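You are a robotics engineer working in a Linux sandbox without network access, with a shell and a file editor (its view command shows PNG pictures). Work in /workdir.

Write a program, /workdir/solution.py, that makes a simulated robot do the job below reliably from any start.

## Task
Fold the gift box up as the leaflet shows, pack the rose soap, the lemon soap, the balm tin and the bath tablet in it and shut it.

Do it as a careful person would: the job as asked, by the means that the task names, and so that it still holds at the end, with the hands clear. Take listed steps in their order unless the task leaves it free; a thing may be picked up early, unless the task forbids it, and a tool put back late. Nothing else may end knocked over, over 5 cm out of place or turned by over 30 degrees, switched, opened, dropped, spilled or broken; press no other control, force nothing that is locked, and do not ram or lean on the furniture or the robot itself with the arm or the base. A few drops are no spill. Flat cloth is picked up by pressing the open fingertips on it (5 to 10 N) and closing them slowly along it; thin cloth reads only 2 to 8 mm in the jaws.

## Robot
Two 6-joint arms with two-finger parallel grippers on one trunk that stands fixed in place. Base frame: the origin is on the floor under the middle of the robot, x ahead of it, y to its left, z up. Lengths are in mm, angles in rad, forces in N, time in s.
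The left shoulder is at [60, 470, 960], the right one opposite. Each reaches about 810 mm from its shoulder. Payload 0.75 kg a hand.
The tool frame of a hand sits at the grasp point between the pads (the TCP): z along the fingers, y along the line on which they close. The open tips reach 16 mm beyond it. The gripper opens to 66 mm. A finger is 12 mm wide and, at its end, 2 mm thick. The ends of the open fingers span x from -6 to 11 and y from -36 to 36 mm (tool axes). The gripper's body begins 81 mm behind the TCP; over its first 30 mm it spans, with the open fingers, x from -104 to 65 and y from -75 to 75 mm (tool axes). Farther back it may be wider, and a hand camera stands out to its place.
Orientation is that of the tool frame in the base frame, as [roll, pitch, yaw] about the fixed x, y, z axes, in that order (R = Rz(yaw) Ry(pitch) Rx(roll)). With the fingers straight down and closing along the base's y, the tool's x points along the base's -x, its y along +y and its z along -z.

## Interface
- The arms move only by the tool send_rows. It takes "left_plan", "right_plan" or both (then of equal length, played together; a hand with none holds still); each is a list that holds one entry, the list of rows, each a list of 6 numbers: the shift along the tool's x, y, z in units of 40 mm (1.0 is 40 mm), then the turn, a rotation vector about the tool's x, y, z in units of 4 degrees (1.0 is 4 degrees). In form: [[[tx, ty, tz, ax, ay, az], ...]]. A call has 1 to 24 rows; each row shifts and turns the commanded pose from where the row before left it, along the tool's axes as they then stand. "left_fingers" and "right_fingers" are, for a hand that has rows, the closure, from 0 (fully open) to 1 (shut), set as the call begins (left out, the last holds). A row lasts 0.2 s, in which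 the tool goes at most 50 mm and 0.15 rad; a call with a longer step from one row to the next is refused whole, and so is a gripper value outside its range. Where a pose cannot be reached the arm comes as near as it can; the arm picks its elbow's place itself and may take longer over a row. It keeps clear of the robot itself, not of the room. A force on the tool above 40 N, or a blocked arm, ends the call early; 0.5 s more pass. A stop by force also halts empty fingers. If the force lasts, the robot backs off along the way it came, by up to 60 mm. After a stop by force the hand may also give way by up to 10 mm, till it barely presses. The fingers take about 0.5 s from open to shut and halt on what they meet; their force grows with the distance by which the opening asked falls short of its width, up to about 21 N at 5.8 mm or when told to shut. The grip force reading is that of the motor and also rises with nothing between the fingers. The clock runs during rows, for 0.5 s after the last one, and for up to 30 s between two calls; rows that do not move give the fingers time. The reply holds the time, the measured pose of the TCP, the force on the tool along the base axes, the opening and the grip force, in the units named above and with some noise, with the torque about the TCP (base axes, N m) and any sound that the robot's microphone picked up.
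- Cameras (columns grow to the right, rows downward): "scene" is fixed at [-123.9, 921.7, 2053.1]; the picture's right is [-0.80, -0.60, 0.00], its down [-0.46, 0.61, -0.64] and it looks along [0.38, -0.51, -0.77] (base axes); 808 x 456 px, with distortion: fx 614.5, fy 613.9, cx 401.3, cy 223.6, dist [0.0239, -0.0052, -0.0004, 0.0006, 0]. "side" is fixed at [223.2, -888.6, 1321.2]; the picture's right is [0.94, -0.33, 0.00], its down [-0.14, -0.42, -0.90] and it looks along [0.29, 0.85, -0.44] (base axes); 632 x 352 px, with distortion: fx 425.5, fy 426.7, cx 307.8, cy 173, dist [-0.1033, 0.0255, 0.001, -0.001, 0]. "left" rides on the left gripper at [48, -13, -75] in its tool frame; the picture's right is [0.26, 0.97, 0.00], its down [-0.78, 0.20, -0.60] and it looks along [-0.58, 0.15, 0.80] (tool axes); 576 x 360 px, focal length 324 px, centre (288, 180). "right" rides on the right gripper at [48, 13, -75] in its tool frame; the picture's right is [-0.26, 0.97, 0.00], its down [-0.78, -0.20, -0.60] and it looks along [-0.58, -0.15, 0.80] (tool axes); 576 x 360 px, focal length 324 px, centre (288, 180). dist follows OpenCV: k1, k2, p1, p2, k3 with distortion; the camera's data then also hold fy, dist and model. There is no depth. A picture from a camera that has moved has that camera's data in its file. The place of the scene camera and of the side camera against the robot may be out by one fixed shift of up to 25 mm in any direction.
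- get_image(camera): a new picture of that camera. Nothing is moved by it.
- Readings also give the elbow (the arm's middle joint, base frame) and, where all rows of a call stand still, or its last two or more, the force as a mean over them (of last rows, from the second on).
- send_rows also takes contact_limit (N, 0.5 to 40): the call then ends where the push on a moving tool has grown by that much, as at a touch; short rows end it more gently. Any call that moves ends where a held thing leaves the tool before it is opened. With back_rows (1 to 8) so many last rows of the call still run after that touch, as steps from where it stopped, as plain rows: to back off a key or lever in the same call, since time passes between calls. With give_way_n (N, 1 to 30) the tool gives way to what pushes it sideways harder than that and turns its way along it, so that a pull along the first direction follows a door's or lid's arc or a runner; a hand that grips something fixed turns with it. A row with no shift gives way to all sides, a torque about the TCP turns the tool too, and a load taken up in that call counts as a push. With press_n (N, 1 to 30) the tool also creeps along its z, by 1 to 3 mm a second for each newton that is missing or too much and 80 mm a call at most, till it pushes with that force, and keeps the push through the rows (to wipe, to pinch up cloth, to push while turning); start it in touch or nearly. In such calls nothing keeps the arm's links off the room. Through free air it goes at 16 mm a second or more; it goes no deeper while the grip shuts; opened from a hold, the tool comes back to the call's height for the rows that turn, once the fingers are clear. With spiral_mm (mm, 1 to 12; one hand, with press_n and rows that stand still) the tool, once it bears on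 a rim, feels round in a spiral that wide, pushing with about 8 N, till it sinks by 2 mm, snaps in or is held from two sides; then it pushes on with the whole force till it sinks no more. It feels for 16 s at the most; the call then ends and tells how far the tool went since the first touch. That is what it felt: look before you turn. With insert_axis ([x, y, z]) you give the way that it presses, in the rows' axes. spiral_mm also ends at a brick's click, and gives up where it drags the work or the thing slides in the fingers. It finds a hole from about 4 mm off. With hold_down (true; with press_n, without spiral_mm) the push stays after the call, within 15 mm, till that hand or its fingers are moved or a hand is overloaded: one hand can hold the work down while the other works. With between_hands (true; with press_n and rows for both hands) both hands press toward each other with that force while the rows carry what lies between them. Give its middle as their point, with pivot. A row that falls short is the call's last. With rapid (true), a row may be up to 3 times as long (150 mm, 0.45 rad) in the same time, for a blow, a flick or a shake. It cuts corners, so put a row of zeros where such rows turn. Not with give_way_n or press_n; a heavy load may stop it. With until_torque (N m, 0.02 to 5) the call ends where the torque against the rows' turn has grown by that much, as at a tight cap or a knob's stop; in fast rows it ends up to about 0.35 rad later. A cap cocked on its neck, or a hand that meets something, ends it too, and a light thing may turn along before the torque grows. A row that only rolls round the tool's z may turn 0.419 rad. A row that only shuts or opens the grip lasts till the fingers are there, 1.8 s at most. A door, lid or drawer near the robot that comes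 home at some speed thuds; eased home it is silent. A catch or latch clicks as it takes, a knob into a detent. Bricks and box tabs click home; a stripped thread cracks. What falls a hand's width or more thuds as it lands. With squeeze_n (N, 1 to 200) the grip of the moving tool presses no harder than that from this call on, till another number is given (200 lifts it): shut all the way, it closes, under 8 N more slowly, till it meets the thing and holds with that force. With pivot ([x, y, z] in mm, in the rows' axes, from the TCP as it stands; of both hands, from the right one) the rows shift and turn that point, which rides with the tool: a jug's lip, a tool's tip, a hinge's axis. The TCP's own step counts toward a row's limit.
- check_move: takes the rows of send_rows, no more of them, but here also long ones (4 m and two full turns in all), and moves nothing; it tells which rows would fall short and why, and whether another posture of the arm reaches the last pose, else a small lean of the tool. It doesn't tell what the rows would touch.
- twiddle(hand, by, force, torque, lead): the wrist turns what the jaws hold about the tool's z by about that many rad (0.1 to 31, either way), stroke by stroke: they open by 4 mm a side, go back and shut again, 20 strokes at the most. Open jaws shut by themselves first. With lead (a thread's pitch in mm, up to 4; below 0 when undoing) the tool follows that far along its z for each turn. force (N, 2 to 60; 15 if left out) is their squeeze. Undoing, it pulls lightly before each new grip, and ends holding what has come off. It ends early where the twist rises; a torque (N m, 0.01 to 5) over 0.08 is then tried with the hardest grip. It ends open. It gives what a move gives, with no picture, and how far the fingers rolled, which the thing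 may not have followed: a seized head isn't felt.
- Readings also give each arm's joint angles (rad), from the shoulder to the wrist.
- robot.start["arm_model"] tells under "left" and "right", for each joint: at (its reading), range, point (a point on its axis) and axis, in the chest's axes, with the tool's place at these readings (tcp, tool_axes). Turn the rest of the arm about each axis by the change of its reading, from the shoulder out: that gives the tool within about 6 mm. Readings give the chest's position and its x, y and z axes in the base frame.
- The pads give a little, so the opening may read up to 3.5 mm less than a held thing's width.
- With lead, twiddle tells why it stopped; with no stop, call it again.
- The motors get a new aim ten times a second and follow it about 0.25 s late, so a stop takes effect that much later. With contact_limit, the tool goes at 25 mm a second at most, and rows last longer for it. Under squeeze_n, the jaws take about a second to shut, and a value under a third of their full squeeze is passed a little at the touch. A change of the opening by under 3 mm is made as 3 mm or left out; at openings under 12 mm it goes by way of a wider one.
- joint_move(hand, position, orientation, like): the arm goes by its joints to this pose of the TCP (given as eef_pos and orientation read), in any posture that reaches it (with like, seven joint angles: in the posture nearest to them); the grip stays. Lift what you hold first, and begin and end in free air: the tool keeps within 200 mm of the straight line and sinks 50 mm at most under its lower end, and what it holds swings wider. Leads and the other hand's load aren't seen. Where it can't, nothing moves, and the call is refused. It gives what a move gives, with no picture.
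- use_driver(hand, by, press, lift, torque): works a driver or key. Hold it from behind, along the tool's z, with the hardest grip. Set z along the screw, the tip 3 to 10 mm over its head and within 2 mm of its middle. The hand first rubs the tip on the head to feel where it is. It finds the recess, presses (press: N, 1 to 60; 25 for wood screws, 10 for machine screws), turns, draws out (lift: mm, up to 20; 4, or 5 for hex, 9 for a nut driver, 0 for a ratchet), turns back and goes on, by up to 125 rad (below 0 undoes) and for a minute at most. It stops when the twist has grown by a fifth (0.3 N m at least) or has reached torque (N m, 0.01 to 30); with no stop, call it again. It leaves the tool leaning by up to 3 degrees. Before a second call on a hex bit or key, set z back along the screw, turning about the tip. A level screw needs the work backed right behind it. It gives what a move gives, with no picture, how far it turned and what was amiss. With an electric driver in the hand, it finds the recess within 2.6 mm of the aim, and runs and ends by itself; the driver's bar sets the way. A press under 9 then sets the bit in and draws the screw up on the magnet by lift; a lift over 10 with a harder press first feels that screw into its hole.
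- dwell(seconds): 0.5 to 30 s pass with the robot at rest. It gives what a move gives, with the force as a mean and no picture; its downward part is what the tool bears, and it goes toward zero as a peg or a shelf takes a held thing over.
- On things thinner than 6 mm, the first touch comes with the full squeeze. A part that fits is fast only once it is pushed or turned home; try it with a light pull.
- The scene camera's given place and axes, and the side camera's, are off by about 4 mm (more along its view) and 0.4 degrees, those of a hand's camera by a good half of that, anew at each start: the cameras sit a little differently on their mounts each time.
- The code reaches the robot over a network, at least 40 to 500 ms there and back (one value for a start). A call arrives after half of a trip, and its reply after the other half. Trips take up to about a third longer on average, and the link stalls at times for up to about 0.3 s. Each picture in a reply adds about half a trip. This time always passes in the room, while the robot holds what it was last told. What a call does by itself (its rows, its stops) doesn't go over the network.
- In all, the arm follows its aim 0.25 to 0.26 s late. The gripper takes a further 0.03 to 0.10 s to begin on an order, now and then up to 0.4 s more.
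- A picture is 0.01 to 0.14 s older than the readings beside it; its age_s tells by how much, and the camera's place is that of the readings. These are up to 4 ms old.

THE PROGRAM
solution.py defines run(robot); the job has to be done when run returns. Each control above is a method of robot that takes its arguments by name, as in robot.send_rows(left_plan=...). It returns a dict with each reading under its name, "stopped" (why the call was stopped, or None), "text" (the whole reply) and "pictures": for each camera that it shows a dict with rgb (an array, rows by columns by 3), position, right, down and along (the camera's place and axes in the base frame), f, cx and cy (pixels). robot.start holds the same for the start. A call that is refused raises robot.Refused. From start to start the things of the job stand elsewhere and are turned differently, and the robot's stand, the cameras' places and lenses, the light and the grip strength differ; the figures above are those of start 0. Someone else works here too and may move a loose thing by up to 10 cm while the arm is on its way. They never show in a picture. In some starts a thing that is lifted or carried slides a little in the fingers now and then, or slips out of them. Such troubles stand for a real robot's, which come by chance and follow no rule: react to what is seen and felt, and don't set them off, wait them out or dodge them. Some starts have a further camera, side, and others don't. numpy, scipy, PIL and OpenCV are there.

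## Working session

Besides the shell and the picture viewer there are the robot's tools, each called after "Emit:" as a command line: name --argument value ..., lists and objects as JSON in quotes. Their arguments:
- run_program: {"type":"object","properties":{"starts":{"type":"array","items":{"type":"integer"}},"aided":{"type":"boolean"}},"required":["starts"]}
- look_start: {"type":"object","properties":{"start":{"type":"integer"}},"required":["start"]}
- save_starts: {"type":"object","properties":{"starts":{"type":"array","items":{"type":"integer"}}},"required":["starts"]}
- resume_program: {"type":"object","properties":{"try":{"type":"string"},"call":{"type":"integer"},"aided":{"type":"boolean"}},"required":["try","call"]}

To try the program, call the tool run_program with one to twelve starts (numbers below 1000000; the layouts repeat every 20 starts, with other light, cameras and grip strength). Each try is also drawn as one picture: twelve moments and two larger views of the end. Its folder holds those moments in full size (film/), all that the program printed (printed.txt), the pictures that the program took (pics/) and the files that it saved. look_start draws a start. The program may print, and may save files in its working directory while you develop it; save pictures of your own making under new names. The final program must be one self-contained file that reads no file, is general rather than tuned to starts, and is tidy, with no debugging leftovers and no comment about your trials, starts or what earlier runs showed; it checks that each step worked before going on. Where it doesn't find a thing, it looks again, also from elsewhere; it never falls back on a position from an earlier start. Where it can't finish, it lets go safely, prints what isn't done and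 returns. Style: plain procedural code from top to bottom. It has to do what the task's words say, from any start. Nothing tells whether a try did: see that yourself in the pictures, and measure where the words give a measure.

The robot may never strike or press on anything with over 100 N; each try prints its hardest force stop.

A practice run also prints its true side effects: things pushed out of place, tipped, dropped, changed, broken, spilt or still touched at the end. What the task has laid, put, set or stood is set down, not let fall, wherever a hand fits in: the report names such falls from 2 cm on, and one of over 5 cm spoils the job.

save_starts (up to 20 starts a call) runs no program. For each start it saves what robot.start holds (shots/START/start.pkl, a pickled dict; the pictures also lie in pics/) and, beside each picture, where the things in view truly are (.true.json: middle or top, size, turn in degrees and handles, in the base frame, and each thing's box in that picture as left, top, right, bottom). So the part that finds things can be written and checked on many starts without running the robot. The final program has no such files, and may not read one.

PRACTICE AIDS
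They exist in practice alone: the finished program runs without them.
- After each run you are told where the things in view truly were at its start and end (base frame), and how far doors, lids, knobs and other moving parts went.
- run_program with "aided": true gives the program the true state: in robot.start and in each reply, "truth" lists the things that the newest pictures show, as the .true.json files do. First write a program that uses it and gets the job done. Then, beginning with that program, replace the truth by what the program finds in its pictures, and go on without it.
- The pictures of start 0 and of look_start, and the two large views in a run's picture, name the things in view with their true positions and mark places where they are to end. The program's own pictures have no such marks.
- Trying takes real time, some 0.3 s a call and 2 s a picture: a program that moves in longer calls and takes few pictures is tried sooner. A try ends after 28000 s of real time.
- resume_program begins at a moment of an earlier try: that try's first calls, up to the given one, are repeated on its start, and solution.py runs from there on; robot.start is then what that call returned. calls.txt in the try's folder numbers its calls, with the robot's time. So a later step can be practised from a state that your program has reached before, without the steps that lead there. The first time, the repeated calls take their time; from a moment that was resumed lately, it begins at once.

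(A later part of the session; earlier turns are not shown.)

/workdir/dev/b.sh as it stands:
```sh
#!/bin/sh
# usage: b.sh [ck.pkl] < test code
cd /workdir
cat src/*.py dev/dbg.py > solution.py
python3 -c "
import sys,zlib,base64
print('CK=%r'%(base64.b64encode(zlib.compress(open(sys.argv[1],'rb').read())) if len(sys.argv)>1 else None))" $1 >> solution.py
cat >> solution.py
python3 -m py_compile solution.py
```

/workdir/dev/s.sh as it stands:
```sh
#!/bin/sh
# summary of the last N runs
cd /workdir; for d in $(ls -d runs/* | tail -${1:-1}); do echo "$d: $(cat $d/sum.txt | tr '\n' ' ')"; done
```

Emit:
resume_program --try "109_start43" --call 198 --aided true

```text
start 43: the program ran to its end; ended at 601 s after 50 calls; force stops 0; side effects: none; picture: runs/110_start43/film.png
truly, at the start (base frame, mm): gift box middle [382.0, -101.0, 839.0], turned -176.0 degrees; rose soap middle [408.0, 237.0, 847.0], turned -88.0 degrees; gift box inside top [382.0, -103.0, 841.0], turned -176.0 degrees; lemon soap middle [317.0, 146.0, 847.0], turned -88.0 degrees; balm tin middle [408.0, 141.0, 847.0], turned 4.0 degrees; bath tablet middle [307.0, 236.0, 847.0], turned -11.0 degrees; UV steriliser start button middle [494.0, 300.0, 868.0], slid to -0.0 (shut 0.0, open 2.0); gift box right side middle [284.0, -107.0, 839.0], turned to 0.0 degrees (shut 90.0, open 0.0); gift box right front ear middle [277.0, -2.0, 839.0], turned to -0.0 degrees (shut 90.0, open 0.0); UV steriliser lid middle [549.0, 370.0, 905.0], turned to -0.0 degrees (shut 0.0, open 105.0); gift box front wall middle [375.0, 2.0, 839.0], turned to -0.0 degrees (shut 90.0, open 0.0); gift box wall top middle [374.0, 27.0, 839.0], turned to 0.0 degrees (shut 90.0, open 0.0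); UV steriliser middle [550.0, 370.0, 868.0], turned -90.0 degrees; gift box inner wall middle [372.0, 52.0, 839.0], turned to 0.0 degrees (shut 90.0, open 0.0); gift box right back ear middle [292.0, -210.0, 839.0], turned to 0.0 degrees (shut 90.0, open 0.0); gift box back wall middle [389.0, -204.0, 839.0], turned to -0.0 degrees (shut 90.0, open 0.0)
truly, at the end (base frame, mm): gift box middle [336.0, -42.0, 840.0], turned 179.0 degrees; rose soap middle [403.0, 288.0, 847.0], turned -90.0 degrees; gift box inside top [336.0, -43.0, 841.0], turned 179.0 degrees; lemon soap middle [321.0, 286.0, 847.0], turned -90.0 degrees; balm tin middle [249.0, 291.0, 847.0], turned 5.0 degrees; bath tablet middle [361.0, 346.0, 847.0], turned -10.0 degrees; gift box right back ear middle [283.0, -119.0, 861.0], turned to 89.5 degrees (shut 90.0, open 0.0); gift box left back ear middle [388.0, -122.0, 861.0], turned to 87.0 degrees (shut 90.0, open 0.0); gift box back wall middle [335.0, -145.0, 840.0], turned to 0.0 degrees (shut 90.0, open 0.0); gift box left side middle [413.0, -42.0, 861.0], turned to 88.9 degrees (shut 90.0, open 0.0); gift box right side middle [259.0, -41.0, 861.0], turned to 88.8 degrees (shut 90.0, open 0.0); gift box wall top middle [337.0, 37.0, 883.0], turned to 85.6 degrees (shut 90.0, open 0.0); gift box inner wall middle [337.0, 33.0, 862.0], turned to 93.4 degrees (shut 90.0, open 0.0); gift box front wall middle [337.0, 40.0, 861.0], turned to 89.3 degrees (shut 90.0, open 0.0); gift box left front ear middle [387.0, 36.0, 862.0], turned to 89.5 degrees (shut 90.0, open 0.0); gift box right front ear middle [287.0, 37.0, 862.0], turned to 89.5 degrees (shut 90.0, open 0.0)
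truly, parts that move: UV steriliser start button slides from 0 (shut) to 2 (open) mm: -0 at the start, -0 to -0 on the way, -0 at the end; gift box right side turns from 90 (shut) to 0 (open) degrees: 0 at the start, 0 to 155.8 on the way, 88.8 at the end; gift box right front ear turns from 90 (shut) to 0 (open) degrees: -0 at the start, -60.6 to 166.9 on the way, 89.5 at the end; UV steriliser lid turns from 0 (shut) to 105 (open) degrees: -0 at the start, -0 to -0 on the way, -0 at the end; gift box front wall turns from 90 (shut) to 0 (open) degrees: -0 at the start, -0 to 91.1 on the way, 89.3 at the end; gift box wall top turns from 90 (shut) to 0 (open) degrees: 0 at the start, -0.1 to 118.9 on the way, 85.6 at the end; gift box inner wall turns from 90 (shut) to 0 (open) degrees: 0 at the start, 0 to 107.4 on the way, 93.4 at the end; gift box right back ear turns from 90 (shut) to 0 (open) degrees: 0 at the start, -60.6 to 167.7 on the way, 89.5 at the end
```

```bash
cd /workdir && sed -n '/-- raise_front/,$p' runs/110*/out.txt | cut -c1-150 | head -40
```

```text
-- raise_front
221 l[0 87 61] e[-2 1 2] o0 box(337,-43 y0 t0) inner=5 top=20 front=70 front=77
222 l[0 70 56] e[-12 -8 1] o0 inner=10 top=44 front=91 nfe=97 ffe=98
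223 l[0 79 48] e[-12 5 -5] o0 top=104 inner=6 front=58 nfe=88 ffe=88 far=90 near=90
224 l[0 95 43] e[-11 9 -15] o0 top=119 front=22 ffe=86
225 l[0 135 82] e[-1 4 -1] o0 inner=2 top=63 far=85 near=84 front=36
227 LOOK left n7 hits263 0.91 m0.01 s[169, 161, 60] [336.9 -40.7 838.5  -0.2] inner=11/2 top=56/63
-- roll_front
229 l[0 53 61] e[-2 5 -4] o50 top=78 front=77
230 l[0 44 46] e[-2 6 -6] o43 top=96 inner=7 front=84 nfe=100 ffe=96 far=91 near=91
231 l[0 45 35] e[-2 5 1] o39 top=93 inner=17
232 l[0 49 28] e[-2 3 5] o35 top=86 inner=33 nfe=97 ffe=92
233 l[0 54 22] e[-4 6 -13] o31 front=88 inner=59 top=98 nfe=90 ffe=90
234 l[0 60 17] e[-5 0 -7] o25
235 l[0 67 15] e[-5 -4 -5] o21 inner=68 top=92
236 l[0 73 14] e[-6 -8 -3] o19 inner=78 top=85
237 l[0 78 13] e[-5 1 -2] o8 inner=107 top=73 far=89 near=88
238 grip l 18->18.4 inner=98 top=81 !!heard: click, click
239 l[0 78 28] e[0 4 2] o18
240 grip l 0->9.1
241 l[0 78 12] e[-6 1 -11] o9 inner=95 top=86
242 grip l 0->8.5
243 l[0 78 12] e[-6 1 -11] o8 box(336,-41 y-1 t0)
244 grip l 30->30.2
247 LOOK left n7 hits200 0.75 m0.02 s[95, -35, -59] [336.4 -40.8 838.4  -0.3] ffe=86/90
248 r[-3 -28 79] e[0 -1 0] o0
## 6@248:tRO
== checkpoint 7 call 248
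## END t601 back -0 lid 0 flap 0 {'back': 0}
```

```bash
cd /workdir && sh dev/b.sh </dev/null && python3 -c "import ast;ast.parse(open('solution.py').read())"
```

```text
(no output)
```

Emit:
run_program --starts '[49,50,52,56,57,60,63]' --aided true

```text
start 49: the program ran to its end; ended at 965 s after 414 calls; force stops 0; side effects: none; picture: runs/111_start49/film.png
truly, at the start (base frame, mm): gift box middle [332.0, -98.0, 839.0], turned 178.0 degrees; rose soap middle [404.0, 240.0, 847.0], turned -98.0 degrees; gift box inside top [332.0, -100.0, 841.0], turned 178.0 degrees; lemon soap middle [296.0, 146.0, 847.0], turned -85.0 degrees; balm tin middle [387.0, 149.0, 847.0], turned 1.0 degrees; bath tablet middle [288.0, 227.0, 847.0], turned 8.0 degrees; gift box front wall middle [337.0, 5.0, 839.0], turned to -0.0 degrees (shut 90.0, open 0.0); gift box left side middle [430.0, -102.0, 839.0], turned to 0.0 degrees (shut 90.0, open 0.0); gift box right side middle [234.0, -94.0, 839.0], turned to 0.0 degrees (shut 90.0, open 0.0); gift box back wall middle [328.0, -201.0, 839.0], turned to -0.0 degrees (shut 90.0, open 0.0); gift box wall top middle [338.0, 30.0, 839.0], turned to 0.0 degrees (shut 90.0, open 0.0); gift box left front ear middle [435.0, 3.0, 839.0], turned to -0.0 degrees (shut 90.0, open 0.0); gift box right front ear middle [239.0, 11.0, 839.0], turned to -0.0 degrees (shut 90.0, open 0.0); gift box inner wall middle [339.0, 54.0, 839.0], turned to 0.0 degrees (shut 90.0, open 0.0); gift box left back ear middle [426.0, -205.0, 839.0], turned to 0.0 degrees (shut 90.0, open 0.0); gift box right back ear middle [230.0, -197.0, 839.0], turned to 0.0 degrees (shut 90.0, open 0.0)
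truly, at the end (base frame, mm): gift box middle [341.0, 48.0, 839.0], turned -179.0 degrees; rose soap middle [373.0, 19.0, 850.0], turned -89.0 degrees; gift box inside top [341.0, 47.0, 841.0], turned -179.0 degrees; lemon soap middle [313.0, 15.0, 850.0], turned -89.0 degrees; balm tin middle [310.0, 76.0, 850.0], turned 4.0 degrees; bath tablet middle [373.0, 78.0, 850.0], turned 10.0 degrees; wax pot's bail middle [525.0, -430.0, 899.0], turned to -0.0 degrees (shut 0.0, open 180.0); UV steriliser lid middle [549.0, 370.0, 905.0], turned to -0.0 degrees (shut 0.0, open 105.0); UV steriliser start button middle [494.0, 300.0, 868.0], slid to -0.0 (shut 0.0, open 2.0); UV steriliser middle [550.0, 370.0, 868.0], turned -90.0 degrees; wax pot middle [560.0, -430.0, 871.0], turned -90.0 degrees; gift box wall top middle [340.0, 127.0, 883.0], turned to 89.2 degrees (shut 90.0, open 0.0); gift box right front ear middle [290.0, 126.0, 861.0], turned to 89.5 degrees (shut 90.0, open 0.0); gift box front wall middle [340.0, 130.0, 861.0], turned to 89.4 degrees (shut 90.0, open 0.0); gift box inner wall middle [340.0, 124.0, 861.0], turned to 91.4 degrees (shut 90.0, open 0.0); gift box lid flap middle [340.0, 119.0, 865.0], turned to 84.7 degrees (shut 90.0, open 0.0)
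truly, parts that move: gift box front wall turns from 90 (shut) to 0 (open) degrees: -0 at the start, -0 to 91.2 on the way, 89.4 at the end; gift box left side turns from 90 (shut) to 0 (open) degrees: 0 at the start, 0 to 159.2 on the way, 88.8 at the end; gift box right side turns from 90 (shut) to 0 (open) degrees: 0 at the start, 0 to 157.9 on the way, 89.1 at the end; gift box back wall turns from 90 (shut) to 0 (open) degrees: -0 at the start, -1.4 to 90.6 on the way, 86.9 at the end; gift box wall top turns from 90 (shut) to 0 (open) degrees: 0 at the start, 0 to 117.8 on the way, 89.2 at the end; gift box left front ear turns from 90 (shut) to 0 (open) degrees: -0 at the start, -72.9 to 165.3 on the way, 89.5 at the end; gift box right front ear turns from 90 (shut) to 0 (open) degrees: -0 at the start, -69.2 to 165.3 on the way, 89.5 at the end; gift box inner wall turns from 90 (shut) to 0 (open) degrees: 0 at the start, 0 to 110.1 on the way, 91.4 at the end
The box is folded, packed and shut.

start 50: the program ran to its end; ended at 1088 s after 415 calls; force stops 0; side effects: none; picture: runs/111_start50/film.png
truly, at the start (base frame, mm): gift box middle [436.0, -235.0, 839.0], turned 176.0 degrees; rose soap middle [444.0, 124.0, 847.0], turned -75.0 degrees; gift box inside top [436.0, -237.0, 841.0], turned 176.0 degrees; lemon soap middle [344.0, 48.0, 847.0], turned -95.0 degrees; balm tin middle [426.0, 37.0, 847.0], turned -12.0 degrees; bath tablet middle [369.0, 122.0, 847.0], turned -17.0 degrees; gift box right side middle [338.0, -228.0, 839.0], turned to 0.0 degrees (shut 90.0, open 0.0); gift box right front ear middle [346.0, -123.0, 839.0], turned to -0.0 degrees (shut 90.0, open 0.0); gift box front wall middle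 [444.0, -132.0, 839.0], turned to -0.0 degrees (shut 90.0, open 0.0); gift box wall top middle [445.0, -108.0, 839.0], turned to -0.0 degrees (shut 90.0, open 0.0); gift box right back ear middle [331.0, -331.0, 839.0], turned to 0.0 degrees (shut 90.0, open 0.0); gift box back wall middle [429.0, -338.0, 839.0], turned to -0.0 degrees (shut 90.0, open 0.0); gift box inner wall middle [447.0, -83.0, 839.0], turned to 0.0 degrees (shut 90.0, open 0.0); gift box left side middle [534.0, -242.0, 839.0], turned to 0.0 degrees (shut 90.0, open 0.0); gift box left front ear middle [542.0, -137.0, 839.0], turned to -0.0 degrees (shut 90.0, open 0.0); gift box left back ear middle [526.0, -345.0, 839.0], turned to 0.0 degrees (shut 90.0, open 0.0)
truly, at the end (base frame, mm): gift box middle [388.0, 46.0, 839.0], turned -179.0 degrees; rose soap middle [418.0, 14.0, 850.0], turned -88.0 degrees; gift box inside top [388.0, 44.0, 841.0], turned -179.0 degrees; lemon soap middle [357.0, 12.0, 850.0], turned -89.0 degrees; balm tin middle [357.0, 71.0, 850.0], turned -10.0 degrees; bath tablet middle [417.0, 73.0, 850.0], turned -15.0 degrees; wax pot's bail middle [575.0, -530.0, 899.0], turned to -0.0 degrees (shut 0.0, open 180.0); gift box wall top middle [387.0, 125.0, 883.0], turned to 86.5 degrees (shut 90.0, open 0.0); gift box right front ear middle [337.0, 124.0, 861.0], turned to 89.5 degrees (shut 90.0, open 0.0); gift box front wall middle [387.0, 128.0, 861.0], turned to 89.4 degrees (shut 90.0, open 0.0); gift box inner wall middle [387.0, 121.0, 862.0], turned to 94.1 degrees (shut 90.0, open 0.0); gift box lid flap middle [387.0, 117.0, 865.0], turned to 85.0 degrees (shut 90.0, open 0.0); UV steriliser lid middle [599.0, 270.0, 905.0], turned to -0.0 degrees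 (shut 0.0, open 105.0); gift box left front ear middle [437.0, 125.0, 861.0], turned to 89.5 degrees (shut 90.0, open 0.0); UV steriliser start button middle [544.0, 200.0, 868.0], slid to -0.0 (shut 0.0, open 2.0); wax pot middle [610.0, -530.0, 871.0], turned -90.0 degrees
truly, parts that move: gift box right side turns from 90 (shut) to 0 (open) degrees: 0 at the start, 0 to 157.9 on the way, 89.1 at the end; gift box right front ear turns from 90 (shut) to 0 (open) degrees: -0 at the start, -68.8 to 163.4 on the way, 89.5 at the end; gift box front wall turns from 90 (shut) to 0 (open) degrees: -0 at the start, -0 to 91.4 on the way, 89.4 at the end; gift box wall top turns from 90 (shut) to 0 (open) degrees: -0 at the start, -0.1 to 120.4 on the way, 86.5 at the end; gift box right back ear turns from 90 (shut) to 0 (open) degrees: 0 at the start, -65.4 to 166.5 on the way, 89.3 at the end; gift box back wall turns from 90 (shut) to 0 (open) degrees: -0 at the start, -1.5 to 90.6 on the way, 87.1 at the end; gift box inner wall turns from 90 (shut) to 0 (open) degrees: 0 at the start, -0.2 to 108.6 on the way, 94.1 at the end; gift box left side turns from 90 (shut) to 0 (open) degrees: 0 at the start, 0 to 159.5 on the way, 88.9 at the end
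The box is folded, packed and shut.

start 52: the program ran to its end; ended at 947 s after 416 calls; force stops 0; side effects: none; picture: runs/111_start52/film.png
truly, at the start (base frame, mm): gift box middle [460.0, -101.0, 839.0], turned 179.0 degrees; rose soap middle [478.0, 231.0, 847.0], turned -72.0 degrees; gift box inside top [460.0, -103.0, 841.0], turned 179.0 degrees; lemon soap middle [403.0, 150.0, 847.0], turned -72.0 degrees; balm tin middle [474.0, 131.0, 847.0], turned -2.0 degrees; bath tablet middle [391.0, 241.0, 847.0], turned -1.0 degrees; gift box right side middle [362.0, -100.0, 839.0], turned to 0.0 degrees (shut 90.0, open 0.0); gift box right front ear middle [363.0, 5.0, 839.0], turned to -0.0 degrees (shut 90.0, open 0.0); gift box right back ear middle [361.0, -203.0, 839.0], turned to 0.0 degrees (shut 90.0, open 0.0); gift box front wall middle [461.0, 2.0, 839.0], turned to -0.0 degrees (shut 90.0, open 0.0); gift box wall top middle [461.0, 27.0, 839.0], turned to 0.0 degrees (shut 90.0, open 0.0); gift box inner wall middle [461.0, 51.0, 839.0], turned to 0.0 degrees (shut 90.0, open 0.0); gift box back wall middle [459.0, -205.0, 839.0], turned to -0.0 degrees (shut 90.0, open 0.0); gift box right lid wing middle [370.0, -305.0, 839.0], turned to 0.0 degrees (shut 90.0, open 0.0); gift box left side middle [558.0, -102.0, 839.0], turned to 0.0 degrees (shut 90.0, open 0.0); gift box left front ear middle [559.0, 3.0, 839.0], turned to -0.0 degrees (shut 90.0, open 0.0)
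truly, at the end (base frame, mm): gift box middle [395.0, 41.0, 839.0], turned -179.0 degrees; rose soap middle [425.0, 9.0, 850.0], turned -90.0 degrees; gift box inside top [395.0, 39.0, 841.0], turned -179.0 degrees; lemon soap middle [365.0, 6.0, 850.0], turned -90.0 degrees; balm tin middle [364.0, 66.0, 850.0], turned -2.0 degrees; bath tablet middle [423.0, 68.0, 850.0], turned 0.0 degrees; gift box right front ear middle [344.0, 119.0, 861.0], turned to 89.5 degrees (shut 90.0, open 0.0); gift box wall top middle [394.0, 120.0, 883.0], turned to 88.1 degrees (shut 90.0, open 0.0); gift box front wall middle [394.0, 123.0, 861.0], turned to 89.4 degrees (shut 90.0, open 0.0); gift box inner wall middle [394.0, 116.0, 861.0], turned to 92.5 degrees (shut 90.0, open 0.0); gift box lid flap middle [394.0, 112.0, 865.0], turned to 85.7 degrees (shut 90.0, open 0.0); wax pot's bail middle [625.0, -430.0, 899.0], turned to -0.0 degrees (shut 0.0, open 180.0); UV steriliser start button middle [594.0, 300.0, 868.0], slid to -0.0 (shut 0.0, open 2.0); gift box left front ear middle [444.0, 120.0, 861.0], turned to 89.5 degrees (shut 90.0, open 0.0); UV steriliser lid middle [649.0, 370.0, 905.0], turned to -0.0 degrees (shut 0.0, open 105.0); UV steriliser middle [650.0, 370.0, 868.0], turned -90.0 degrees
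truly, parts that move: gift box right side turns from 90 (shut) to 0 (open) degrees: 0 at the start, 0 to 158.3 on the way, 89 at the end; gift box right front ear turns from 90 (shut) to 0 (open) degrees: -0 at the start, -70.3 to 164.8 on the way, 89.5 at the end; gift box right back ear turns from 90 (shut) to 0 (open) degrees: 0 at the start, -65.7 to 166.6 on the way, 89.3 at the end; gift box front wall turns from 90 (shut) to 0 (open) degrees: -0 at the start, -0 to 92 on the way, 89.4 at the end; gift box wall top turns from 90 (shut) to 0 (open) degrees: 0 at the start, 0 to 118.3 on the way, 88.1 at the end; gift box inner wall turns from 90 (shut) to 0 (open) degrees: 0 at the start, 0 to 108.9 on the way, 92.5 at the end; gift box back wall turns from 90 (shut) to 0 (open) degrees: -0 at the start, -1.5 to 90.6 on the way, 87.7 at the end; gift box right lid wing turns from 90 (shut) to 0 (open) degrees: 0 at the start, 0 to 172 on the way, 91.8 at the end
The box is folded, packed and shut.

start 56: the program ran to its end; ended at 957 s after 374 calls; force stops 0; side effects: none; picture: runs/111_start56/film.png
truly, at the start (base frame, mm): gift box middle [483.0, -100.0, 839.0], turned 159.0 degrees; rose soap middle [529.0, 217.0, 847.0], turned -101.0 degrees; gift box inside top [482.0, -102.0, 841.0], turned 159.0 degrees; lemon soap middle [453.0, 136.0, 847.0], turned -89.0 degrees; balm tin middle [556.0, 129.0, 847.0], turned 4.0 degrees; bath tablet middle [440.0, 241.0, 847.0], turned 2.0 degrees; gift box right back ear middle [355.0, -161.0, 839.0], turned to 0.0 degrees (shut 90.0, open 0.0); gift box right side middle [391.0, -65.0, 839.0], turned to -0.0 degrees (shut 90.0, open 0.0); gift box right lid wing middle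 [328.0, -260.0, 839.0], turned to 0.0 degrees (shut 90.0, open 0.0); gift box back wall middle [446.0, -197.0, 839.0], turned to -0.0 degrees (shut 90.0, open 0.0); gift box right front ear middle [428.0, 33.0, 839.0], turned to -0.0 degrees (shut 90.0, open 0.0); gift box lid middle [411.0, -288.0, 839.0], turned to -0.0 degrees (shut 90.0, open 0.0); gift box front wall middle [519.0, -3.0, 839.0], turned to -0.0 degrees (shut 90.0, open 0.0); gift box wall top middle [528.0, 20.0, 839.0], turned to -0.0 degrees (shut 90.0, open 0.0); gift box inner wall middle [537.0, 43.0, 839.0], turned to 0.0 degrees (shut 90.0, open 0.0); gift box left back ear middle [538.0, -231.0, 839.0], turned to 0.0 degrees (shut 90.0, open 0.0)
truly, at the end (base frame, mm): gift box middle [408.0, -44.0, 839.0], turned 176.0 degrees; rose soap middle [517.0, 346.0, 847.0], turned -90.0 degrees; gift box inside top [408.0, -45.0, 841.0], turned 176.0 degrees; lemon soap middle [478.0, 288.0, 847.0], turned -89.0 degrees; balm tin middle [403.0, 289.0, 847.0], turned -16.0 degrees; bath tablet middle [557.0, 291.0, 847.0], turned 3.0 degrees; gift box lid flap middle [388.0, -318.0, 928.0], turned to 1.8 degrees (shut 90.0, open 0.0); gift box right lid wing middle [323.0, -224.0, 906.0], turned to 92.2 degrees (shut 90.0, open 0.0); gift box lid middle [394.0, -234.0, 889.0], turned to -1.6 degrees (shut 90.0, open 0.0); gift box left lid wing middle [466.0, -235.0, 906.0], turned to 92.2 degrees (shut 90.0, open 0.0); gift box right back ear middle [350.0, -119.0, 861.0], turned to 87.5 degrees (shut 90.0, open 0.0); gift box back wall middle [401.0, -145.0, 849.0], turned to 25.7 degrees (shut 90.0, open 0.0); gift box left back ear middle [455.0, -126.0, 861.0], turned to 88.7 degrees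 (shut 90.0, open 0.0); wax pot's bail middle [675.0, -430.0, 899.0], turned to -0.0 degrees (shut 0.0, open 180.0); UV steriliser start button middle [644.0, 300.0, 868.0], slid to -0.0 (shut 0.0, open 2.0)
truly, parts that move: gift box right back ear turns from 90 (shut) to 0 (open) degrees: 0 at the start, -63.7 to 168.8 on the way, 87.5 at the end; gift box right side turns from 90 (shut) to 0 (open) degrees: -0 at the start, -0 to 157.6 on the way, 88.8 at the end; gift box right lid wing turns from 90 (shut) to 0 (open) degrees: 0 at the start, 0 to 172 on the way, 92.2 at the end; gift box back wall turns from 90 (shut) to 0 (open) degrees: -0 at the start, -2 to 74.9 on the way, 25.7 at the end; gift box right front ear turns from 90 (shut) to 0 (open) degrees: -0 at the start, -68.1 to 165.1 on the way, 89.5 at the end; gift box lid turns from 90 (shut) to 0 (open) degrees: -0 at the start, -1.7 to 40.3 on the way, -1.6 at the end; gift box front wall turns from 90 (shut) to 0 (open) degrees: -0 at the start, -0 to 91.3 on the way, 89.3 at the end; gift box wall top turns from 90 (shut) to 0 (open) degrees: -0 at the start, -0 to 116.8 on the way, 84.3 at the end
Stopped, since the right hand cannot reach [ 374. -321.  899.]. Not done: the flap, packing, shutting

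start 57: the program ran to its end; ended at 920 s after 407 calls; force stops 0; side effects: none; picture: runs/111_start57/film.png
truly, at the start (base frame, mm): gift box middle [383.0, -158.0, 839.0], turned 163.0 degrees; rose soap middle [450.0, 166.0, 847.0], turned -96.0 degrees; gift box inside top [382.0, -160.0, 841.0], turned 163.0 degrees; lemon soap middle [354.0, 79.0, 847.0], turned -79.0 degrees; balm tin middle [437.0, 90.0, 847.0], turned -1.0 degrees; bath tablet middle [374.0, 185.0, 847.0], turned -14.0 degrees; gift box right side middle [289.0, -130.0, 839.0], turned to 0.0 degrees (shut 90.0, open 0.0); gift box right front ear middle [320.0, -29.0, 839.0], turned to -0.0 degrees (shut 90.0, open 0.0); gift box front wall middle [413.0, -60.0, 839.0], turned to -0.0 degrees (shut 90.0, open 0.0); gift box right back ear middle [259.0, -228.0, 839.0], turned to 0.0 degrees (shut 90.0, open 0.0); gift box wall top middle [420.0, -36.0, 839.0], turned to -0.0 degrees (shut 90.0, open 0.0); gift box back wall middle [352.0, -257.0, 839.0], turned to -0.0 degrees (shut 90.0, open 0.0); gift box inner wall middle [427.0, -12.0, 839.0], turned to 0.0 degrees (shut 90.0, open 0.0); gift box left side middle [476.0, -187.0, 839.0], turned to 0.0 degrees (shut 90.0, open 0.0); gift box left front ear middle [507.0, -86.0, 839.0], turned to -0.0 degrees (shut 90.0, open 0.0); gift box left back ear middle [446.0, -285.0, 839.0], turned to 0.0 degrees (shut 90.0, open 0.0)
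truly, at the end (base frame, mm): gift box middle [391.0, 45.0, 839.0], turned -180.0 degrees; rose soap middle [422.0, 12.0, 850.0], turned -90.0 degrees; gift box inside top [391.0, 43.0, 841.0], turned -180.0 degrees; lemon soap middle [362.0, 8.0, 850.0], turned -89.0 degrees; balm tin middle [360.0, 70.0, 850.0], turned -1.0 degrees; bath tablet middle [421.0, 71.0, 850.0], turned -10.0 degrees; wax pot's bail middle [575.0, -480.0, 899.0], turned to -0.0 degrees (shut 0.0, open 180.0); gift box right front ear middle [341.0, 123.0, 861.0], turned to 89.5 degrees (shut 90.0, open 0.0); gift box wall top middle [391.0, 123.0, 883.0], turned to 84.8 degrees (shut 90.0, open 0.0); UV steriliser lid middle [599.0, 320.0, 905.0], turned to -0.0 degrees (shut 0.0, open 105.0); gift box front wall middle [391.0, 127.0, 861.0], turned to 89.4 degrees (shut 90.0, open 0.0); gift box inner wall middle [391.0, 120.0, 862.0], turned to 95.8 degrees (shut 90.0, open 0.0); gift box lid flap middle [391.0, 115.0, 866.0], turned to 85.1 degrees (shut 90.0, open 0.0); wax pot middle [610.0, -480.0, 871.0], turned -90.0 degrees; UV steriliser middle [600.0, 320.0, 868.0], turned -90.0 degrees; nail drawer middle [450.0, -458.0, 703.0], slid to 0.0 (shut 0.0, open 360.0)
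truly, parts that move: gift box right side turns from 90 (shut) to 0 (open) degrees: 0 at the start, 0 to 157.6 on the way, 89.1 at the end; gift box right front ear turns from 90 (shut) to 0 (open) degrees: -0 at the start, -68.3 to 166 on the way, 89.5 at the end; gift box front wall turns from 90 (shut) to 0 (open) degrees: -0 at the start, -0 to 91.5 on the way, 89.4 at the end; gift box right back ear turns from 90 (shut) to 0 (open) degrees: 0 at the start, -63.4 to 165.8 on the way, 89.3 at the end; gift box wall top turns from 90 (shut) to 0 (open) degrees: -0 at the start, -0.1 to 119.5 on the way, 84.8 at the end; gift box back wall turns from 90 (shut) to 0 (open) degrees: -0 at the start, -1.4 to 90.6 on the way, 86.8 at the end; gift box inner wall turns from 90 (shut) to 0 (open) degrees: 0 at the start, 0 to 110.5 on the way, 95.8 at the end; gift box left side turns from 90 (shut) to 0 (open) degrees: 0 at the start, 0 to 159.3 on the way, 88.7 at the end
The box is folded, packed and shut.

start 60: the program ran to its end; ended at 1054 s after 423 calls; force stops 0; side effects: none; picture: runs/111_start60/film.png
truly, at the start (base frame, mm): gift box middle [532.0, -156.0, 839.0], turned -173.0 degrees; rose soap middle [555.0, 175.0, 847.0], turned -71.0 degrees; gift box inside top [532.0, -158.0, 841.0], turned -173.0 degrees; lemon soap middle [451.0, 73.0, 847.0], turned -69.0 degrees; balm tin middle [529.0, 85.0, 847.0], turned -6.0 degrees; bath tablet middle [468.0, 184.0, 847.0], turned 10.0 degrees; gift box right front ear middle [422.0, -64.0, 839.0], turned to -0.0 degrees (shut 90.0, open 0.0); gift box right side middle [435.0, -168.0, 839.0], turned to 0.0 degrees (shut 90.0, open 0.0); gift box right back ear middle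 [448.0, -270.0, 839.0], turned to 0.0 degrees (shut 90.0, open 0.0); gift box front wall middle [519.0, -54.0, 839.0], turned to -0.0 degrees (shut 90.0, open 0.0); gift box wall top middle [516.0, -29.0, 839.0], turned to 0.0 degrees (shut 90.0, open 0.0); gift box inner wall middle [513.0, -5.0, 839.0], turned to 0.0 degrees (shut 90.0, open 0.0); gift box back wall middle [545.0, -258.0, 839.0], turned to -0.0 degrees (shut 90.0, open 0.0); gift box right lid wing middle [470.0, -370.0, 839.0], turned to 0.0 degrees (shut 90.0, open 0.0); gift box left front ear middle [616.0, -39.0, 839.0], turned to -0.0 degrees (shut 90.0, open 0.0); gift box left side middle [630.0, -144.0, 839.0], turned to 0.0 degrees (shut 90.0, open 0.0)
truly, at the end (base frame, mm): gift box middle [440.0, 46.0, 839.0], turned -180.0 degrees; rose soap middle [471.0, 15.0, 850.0], turned -90.0 degrees; gift box inside top [440.0, 44.0, 841.0], turned -180.0 degrees; lemon soap middle [410.0, 14.0, 850.0], turned -90.0 degrees; balm tin middle [408.0, 70.0, 850.0], turned -25.0 degrees; bath tablet middle [470.0, 73.0, 850.0], turned 10.0 degrees; gift box right front ear middle [390.0, 124.0, 861.0], turned to 89.5 degrees (shut 90.0, open 0.0); gift box wall top middle [440.0, 124.0, 883.0], turned to 86.5 degrees (shut 90.0, open 0.0); gift box front wall middle [440.0, 128.0, 861.0], turned to 89.4 degrees (shut 90.0, open 0.0); gift box inner wall middle [440.0, 121.0, 862.0], turned to 94.1 degrees (shut 90.0, open 0.0); gift box lid flap middle [440.0, 117.0, 866.0], turned to 85.3 degrees (shut 90.0, open 0.0); gift box left front ear middle [490.0, 124.0, 861.0], turned to 89.5 degrees (shut 90.0, open 0.0); wax pot's bail middle [675.0, -480.0, 899.0], turned to -0.0 degrees (shut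 0.0, open 180.0)
truly, parts that move: gift box right front ear turns from 90 (shut) to 0 (open) degrees: -0 at the start, -70 to 163.6 on the way, 89.5 at the end; gift box right side turns from 90 (shut) to 0 (open) degrees: 0 at the start, 0 to 158.3 on the way, 89 at the end; gift box right back ear turns from 90 (shut) to 0 (open) degrees: 0 at the start, -66.3 to 166.5 on the way, 89.3 at the end; gift box front wall turns from 90 (shut) to 0 (open) degrees: -0 at the start, -0 to 91.3 on the way, 89.4 at the end; gift box wall top turns from 90 (shut) to 0 (open) degrees: 0 at the start, -0.1 to 117.5 on the way, 86.5 at the end; gift box inner wall turns from 90 (shut) to 0 (open) degrees: 0 at the start, 0 to 109.4 on the way, 94.1 at the end; gift box back wall turns from 90 (shut) to 0 (open) degrees: -0 at the start, -1.4 to 90.6 on the way, 86.8 at the end; gift box right lid wing turns from 90 (shut) to 0 (open) degrees: 0 at the start, 0 to 161.3 on the way, 87.3 at the end
The box is folded, packed and shut.

start 63: the program ran to its end; ended at 1073 s after 418 calls; force stops 0; side effects: none; picture: runs/111_start63/film.png
truly, at the start (base frame, mm): gift box middle [382.0, -101.0, 839.0], turned -176.0 degrees; rose soap middle [408.0, 237.0, 847.0], turned -88.0 degrees; gift box inside top [382.0, -103.0, 841.0], turned -176.0 degrees; lemon soap middle [317.0, 146.0, 847.0], turned -88.0 degrees; balm tin middle [408.0, 141.0, 847.0], turned 4.0 degrees; bath tablet middle [307.0, 236.0, 847.0], turned -11.0 degrees; UV steriliser start button middle [494.0, 300.0, 868.0], slid to -0.0 (shut 0.0, open 2.0); UV steriliser lid middle [549.0, 370.0, 905.0], turned to -0.0 degrees (shut 0.0, open 105.0); gift box right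 side middle [284.0, -107.0, 839.0], turned to 0.0 degrees (shut 90.0, open 0.0); gift box right front ear middle [277.0, -2.0, 839.0], turned to -0.0 degrees (shut 90.0, open 0.0); UV steriliser middle [550.0, 370.0, 868.0], turned -90.0 degrees; gift box front wall middle [375.0, 2.0, 839.0], turned to -0.0 degrees (shut 90.0, open 0.0); gift box wall top middle [374.0, 27.0, 839.0], turned to 0.0 degrees (shut 90.0, open 0.0); gift box right back ear middle [292.0, -210.0, 839.0], turned to 0.0 degrees (shut 90.0, open 0.0); gift box inner wall middle [372.0, 52.0, 839.0], turned to 0.0 degrees (shut 90.0, open 0.0); gift box back wall middle [389.0, -204.0, 839.0], turned to -0.0 degrees (shut 90.0, open 0.0)
truly, at the end (base frame, mm): gift box middle [340.0, 40.0, 839.0], turned -179.0 degrees; rose soap middle [368.0, 8.0, 850.0], turned -89.0 degrees; gift box inside top [340.0, 39.0, 841.0], turned -179.0 degrees; lemon soap middle [309.0, 7.0, 850.0], turned -90.0 degrees; balm tin middle [308.0, 66.0, 850.0], turned 6.0 degrees; bath tablet middle [367.0, 67.0, 850.0], turned -9.0 degrees; wax pot's bail middle [525.0, -430.0, 899.0], turned to -0.0 degrees (shut 0.0, open 180.0); UV steriliser start button middle [494.0, 300.0, 868.0], slid to -0.0 (shut 0.0, open 2.0); UV steriliser lid middle [549.0, 370.0, 905.0], turned to -0.0 degrees (shut 0.0, open 105.0); UV steriliser middle [550.0, 370.0, 868.0], turned -90.0 degrees; wax pot middle [560.0, -430.0, 871.0], turned -90.0 degrees; gift box wall top middle [339.0, 119.0, 883.0], turned to 88.4 degrees (shut 90.0, open 0.0); gift box front wall middle [339.0, 122.0, 861.0], turned to 89.4 degrees (shut 90.0, open 0.0); gift box inner wall middle [339.0, 116.0, 861.0], turned to 92.2 degrees (shut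 90.0, open 0.0); gift box lid flap middle [339.0, 112.0, 865.0], turned to 87.6 degrees (shut 90.0, open 0.0); electric nail buffer power button middle [555.0, -590.0, 860.0], slid to -0.0 (shut 0.0, open 2.0)
truly, parts that move: UV steriliser start button slides from 0 (shut) to 2 (open) mm: -0 at the start, -0 to -0 on the way, -0 at the end; UV steriliser lid turns from 0 (shut) to 105 (open) degrees: -0 at the start, -0 to -0 on the way, -0 at the end; gift box right side turns from 90 (shut) to 0 (open) degrees: 0 at the start, 0 to 157.7 on the way, 89 at the end; gift box right front ear turns from 90 (shut) to 0 (open) degrees: -0 at the start, -68.7 to 166.2 on the way, 89.5 at the end; gift box front wall turns from 90 (shut) to 0 (open) degrees: -0 at the start, -0 to 91.1 on the way, 89.4 at the end; gift box wall top turns from 90 (shut) to 0 (open) degrees: 0 at the start, -0.1 to 119.1 on the way, 88.4 at the end; gift box right back ear turns from 90 (shut) to 0 (open) degrees: 0 at the start, -62.4 to 166.3 on the way, 89.5 at the end; gift box inner wall turns from 90 (shut) to 0 (open) degrees: 0 at the start, 0 to 108.9 on the way, 92.2 at the end
The box is folded, packed and shut.
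```

```bash
cd /workdir && sh dev/s.sh 7
```

```text
runs/111_start49: 0@31:f 1@60:pppp 2@82:S 3@116:tS 4@147:EE 5@187:EE 6@244:tRO 7@268:LB 8@290:TC 9@312:TC 10@325:F 11@375:pppp 12@411:UP END t964 back 87 lid 92 flap 85 {'back': 87, 'inner': 92, 'top': 89, 'flap': 85} 
runs/111_start50: 0@29:f 1@58:pppp 2@91:S 3@125:tS 4@156:EE 5@196:EE 6@247:tRO 7@271:LB 8@292:TC 9@314:TC 10@327:F 11@376:pppp 12@412:UP END t1087 back 88 lid 91 flap 85 {'flap': 85, 'fw': 93} 
runs/111_start52: 0@29:f 1@58:pppp 2@80:S 3@114:tS 4@145:EE 5@185:EE 6@237:tRO 7@261:LB 8@282:TC 9@314:TCC 10@327:F 11@377:pppp 12@413:UP END t947 back 88 lid 91 flap 86 {'top': 87, 'flap': 86, 'fw': 96} 
runs/111_start56: 0@29:f 1@69:pp<43:row 5 (left hand): the held thing left the tool; the co>fppp 2@102:S 3@136:tS 4@167:EE 5@207:EE 6@254:tRO 7@286:LB 8@307:TC 9@329:TC 10@374:F<335:the right hand cannot reach [ 372. -324.  898.]>F<351:the right hand cannot reach [ 374. -323.  899.]>F<367:the right hand cannot reach [ 374. -321.  899.]> END t956 back 25 lid -1 flap 2 {'back': 25, 'flap': 2, 'lid': -1} 
runs/111_start57: 0@29:f 1@58:pppp 2@80:S 3@114:tS 4@145:EE 5@185:EE 6@239:tRO 7@263:LB 8@284:TC 9@305:TC 10@318:F 11@368:pppp 12@404:UP END t920 back 86 lid 93 flap 85 {'back': 86, 'flap': 85} 
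runs/111_start60: 0@28:f 1@67:pppfpp 2@100:S 3@134:tS 4@165:EE 5@205:EE 6@256:tRO 7@280:LB 8@301:TC 9@322:TC 10@335:F 11@385:pppp 12@420:UP END t1054 back 87 lid 92 flap 86 {'back': 87, 'flap': 86} 
runs/111_start63: 0@31:f 1@60:pppp 2@93:S 3@127:tS 4@158:EE 5@198:EE 6@248:tRO 7@272:LB 8@293:TC 9@315:TC 10@328:F 11@378:pppp 12@415:UP END t1073 back 88 lid 90 flap 88 {'inner': 93, 'top': 88, 'nw': 94, 'fw': 94} 
```

```bash
cd /workdir && ls && wc src/*.py && sed -n '/checkpoint 7/,/checkpoint 8/p' runs/111_start56/out.txt | cut -c1-220 | head -80
```

```text
__pycache__
dev
pics
runs
shots
solution.py
src
start0
v
  279  1574 11845 src/1_core.py
  358  2437 18306 src/2_vision.py
  107   509  4001 src/3_survey.py
  195  1292  9923 src/4_things.py
  347  2129 15516 src/5_fold.py
  247  1453 10739 src/6_lid.py
   98   512  4083 src/7_run.py
 1631  9906 74413 total
== checkpoint 7 call 254
257 l[0 78 22] e[3 0 1] o44
258 grip l 0->8.5 box(387,-44 y-2 t5) top=84 back=-2
259 l[0 78 22] e[2 1 1] o8 box(406,-47 y0 t6)
260 grip l 44->43.5 box(406,-47 y0 t0) back=0
263 LOOK left n1 hits104 0.70 m0.00 s[-1] [398.6 -46.3 839.    0.5] 
265 l[0 -10 8] e[1 1 -3] o50
267 LOOK right n5 hits229 0.98 m0.00 s[167, 164, -143] [399.1 -45.6 839.    0.3] 
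-- lift_lid
269 r[0 -310 0] e[-1 -2 0] o31
270 r[0 -312 0] e[0 1 0] o31
271 r[0 -310 20] e[-1 0 -1] o31
272 r[0 -300 64] e[-1 -1 0] o31
273 r[0 -268 120] e[-5 13 0] o30 flap=2
274 r[0 -232 153] e[-6 10 -6] o30
275 r[0 -304 91] e[0 0 1] o30
277 LOOK right n5 hits291 1.05 m0.00 s[251, 248, 247] [398.  -44.4 839.    0.4] 
-- raise_back
279 r[0 -216 133] e[0 0 1] o60
280 r[0 -218 134] e[2 0 1] o2 lid=40
282 r[0 -217 151] e[0 2 -2] o2 flap=-2 back=75 flap=2 lid=14
283 grip r 66->66.0
285 r[-20 -256 237] e[-1 2 -3] o66 back=30
286 LOOK right n5 hits340 1.05 m0.01 s[323, 158, -79] [397.3 -44.9 839.1   0.1] 
## 7@286:LB
== checkpoint 8 call 286
```

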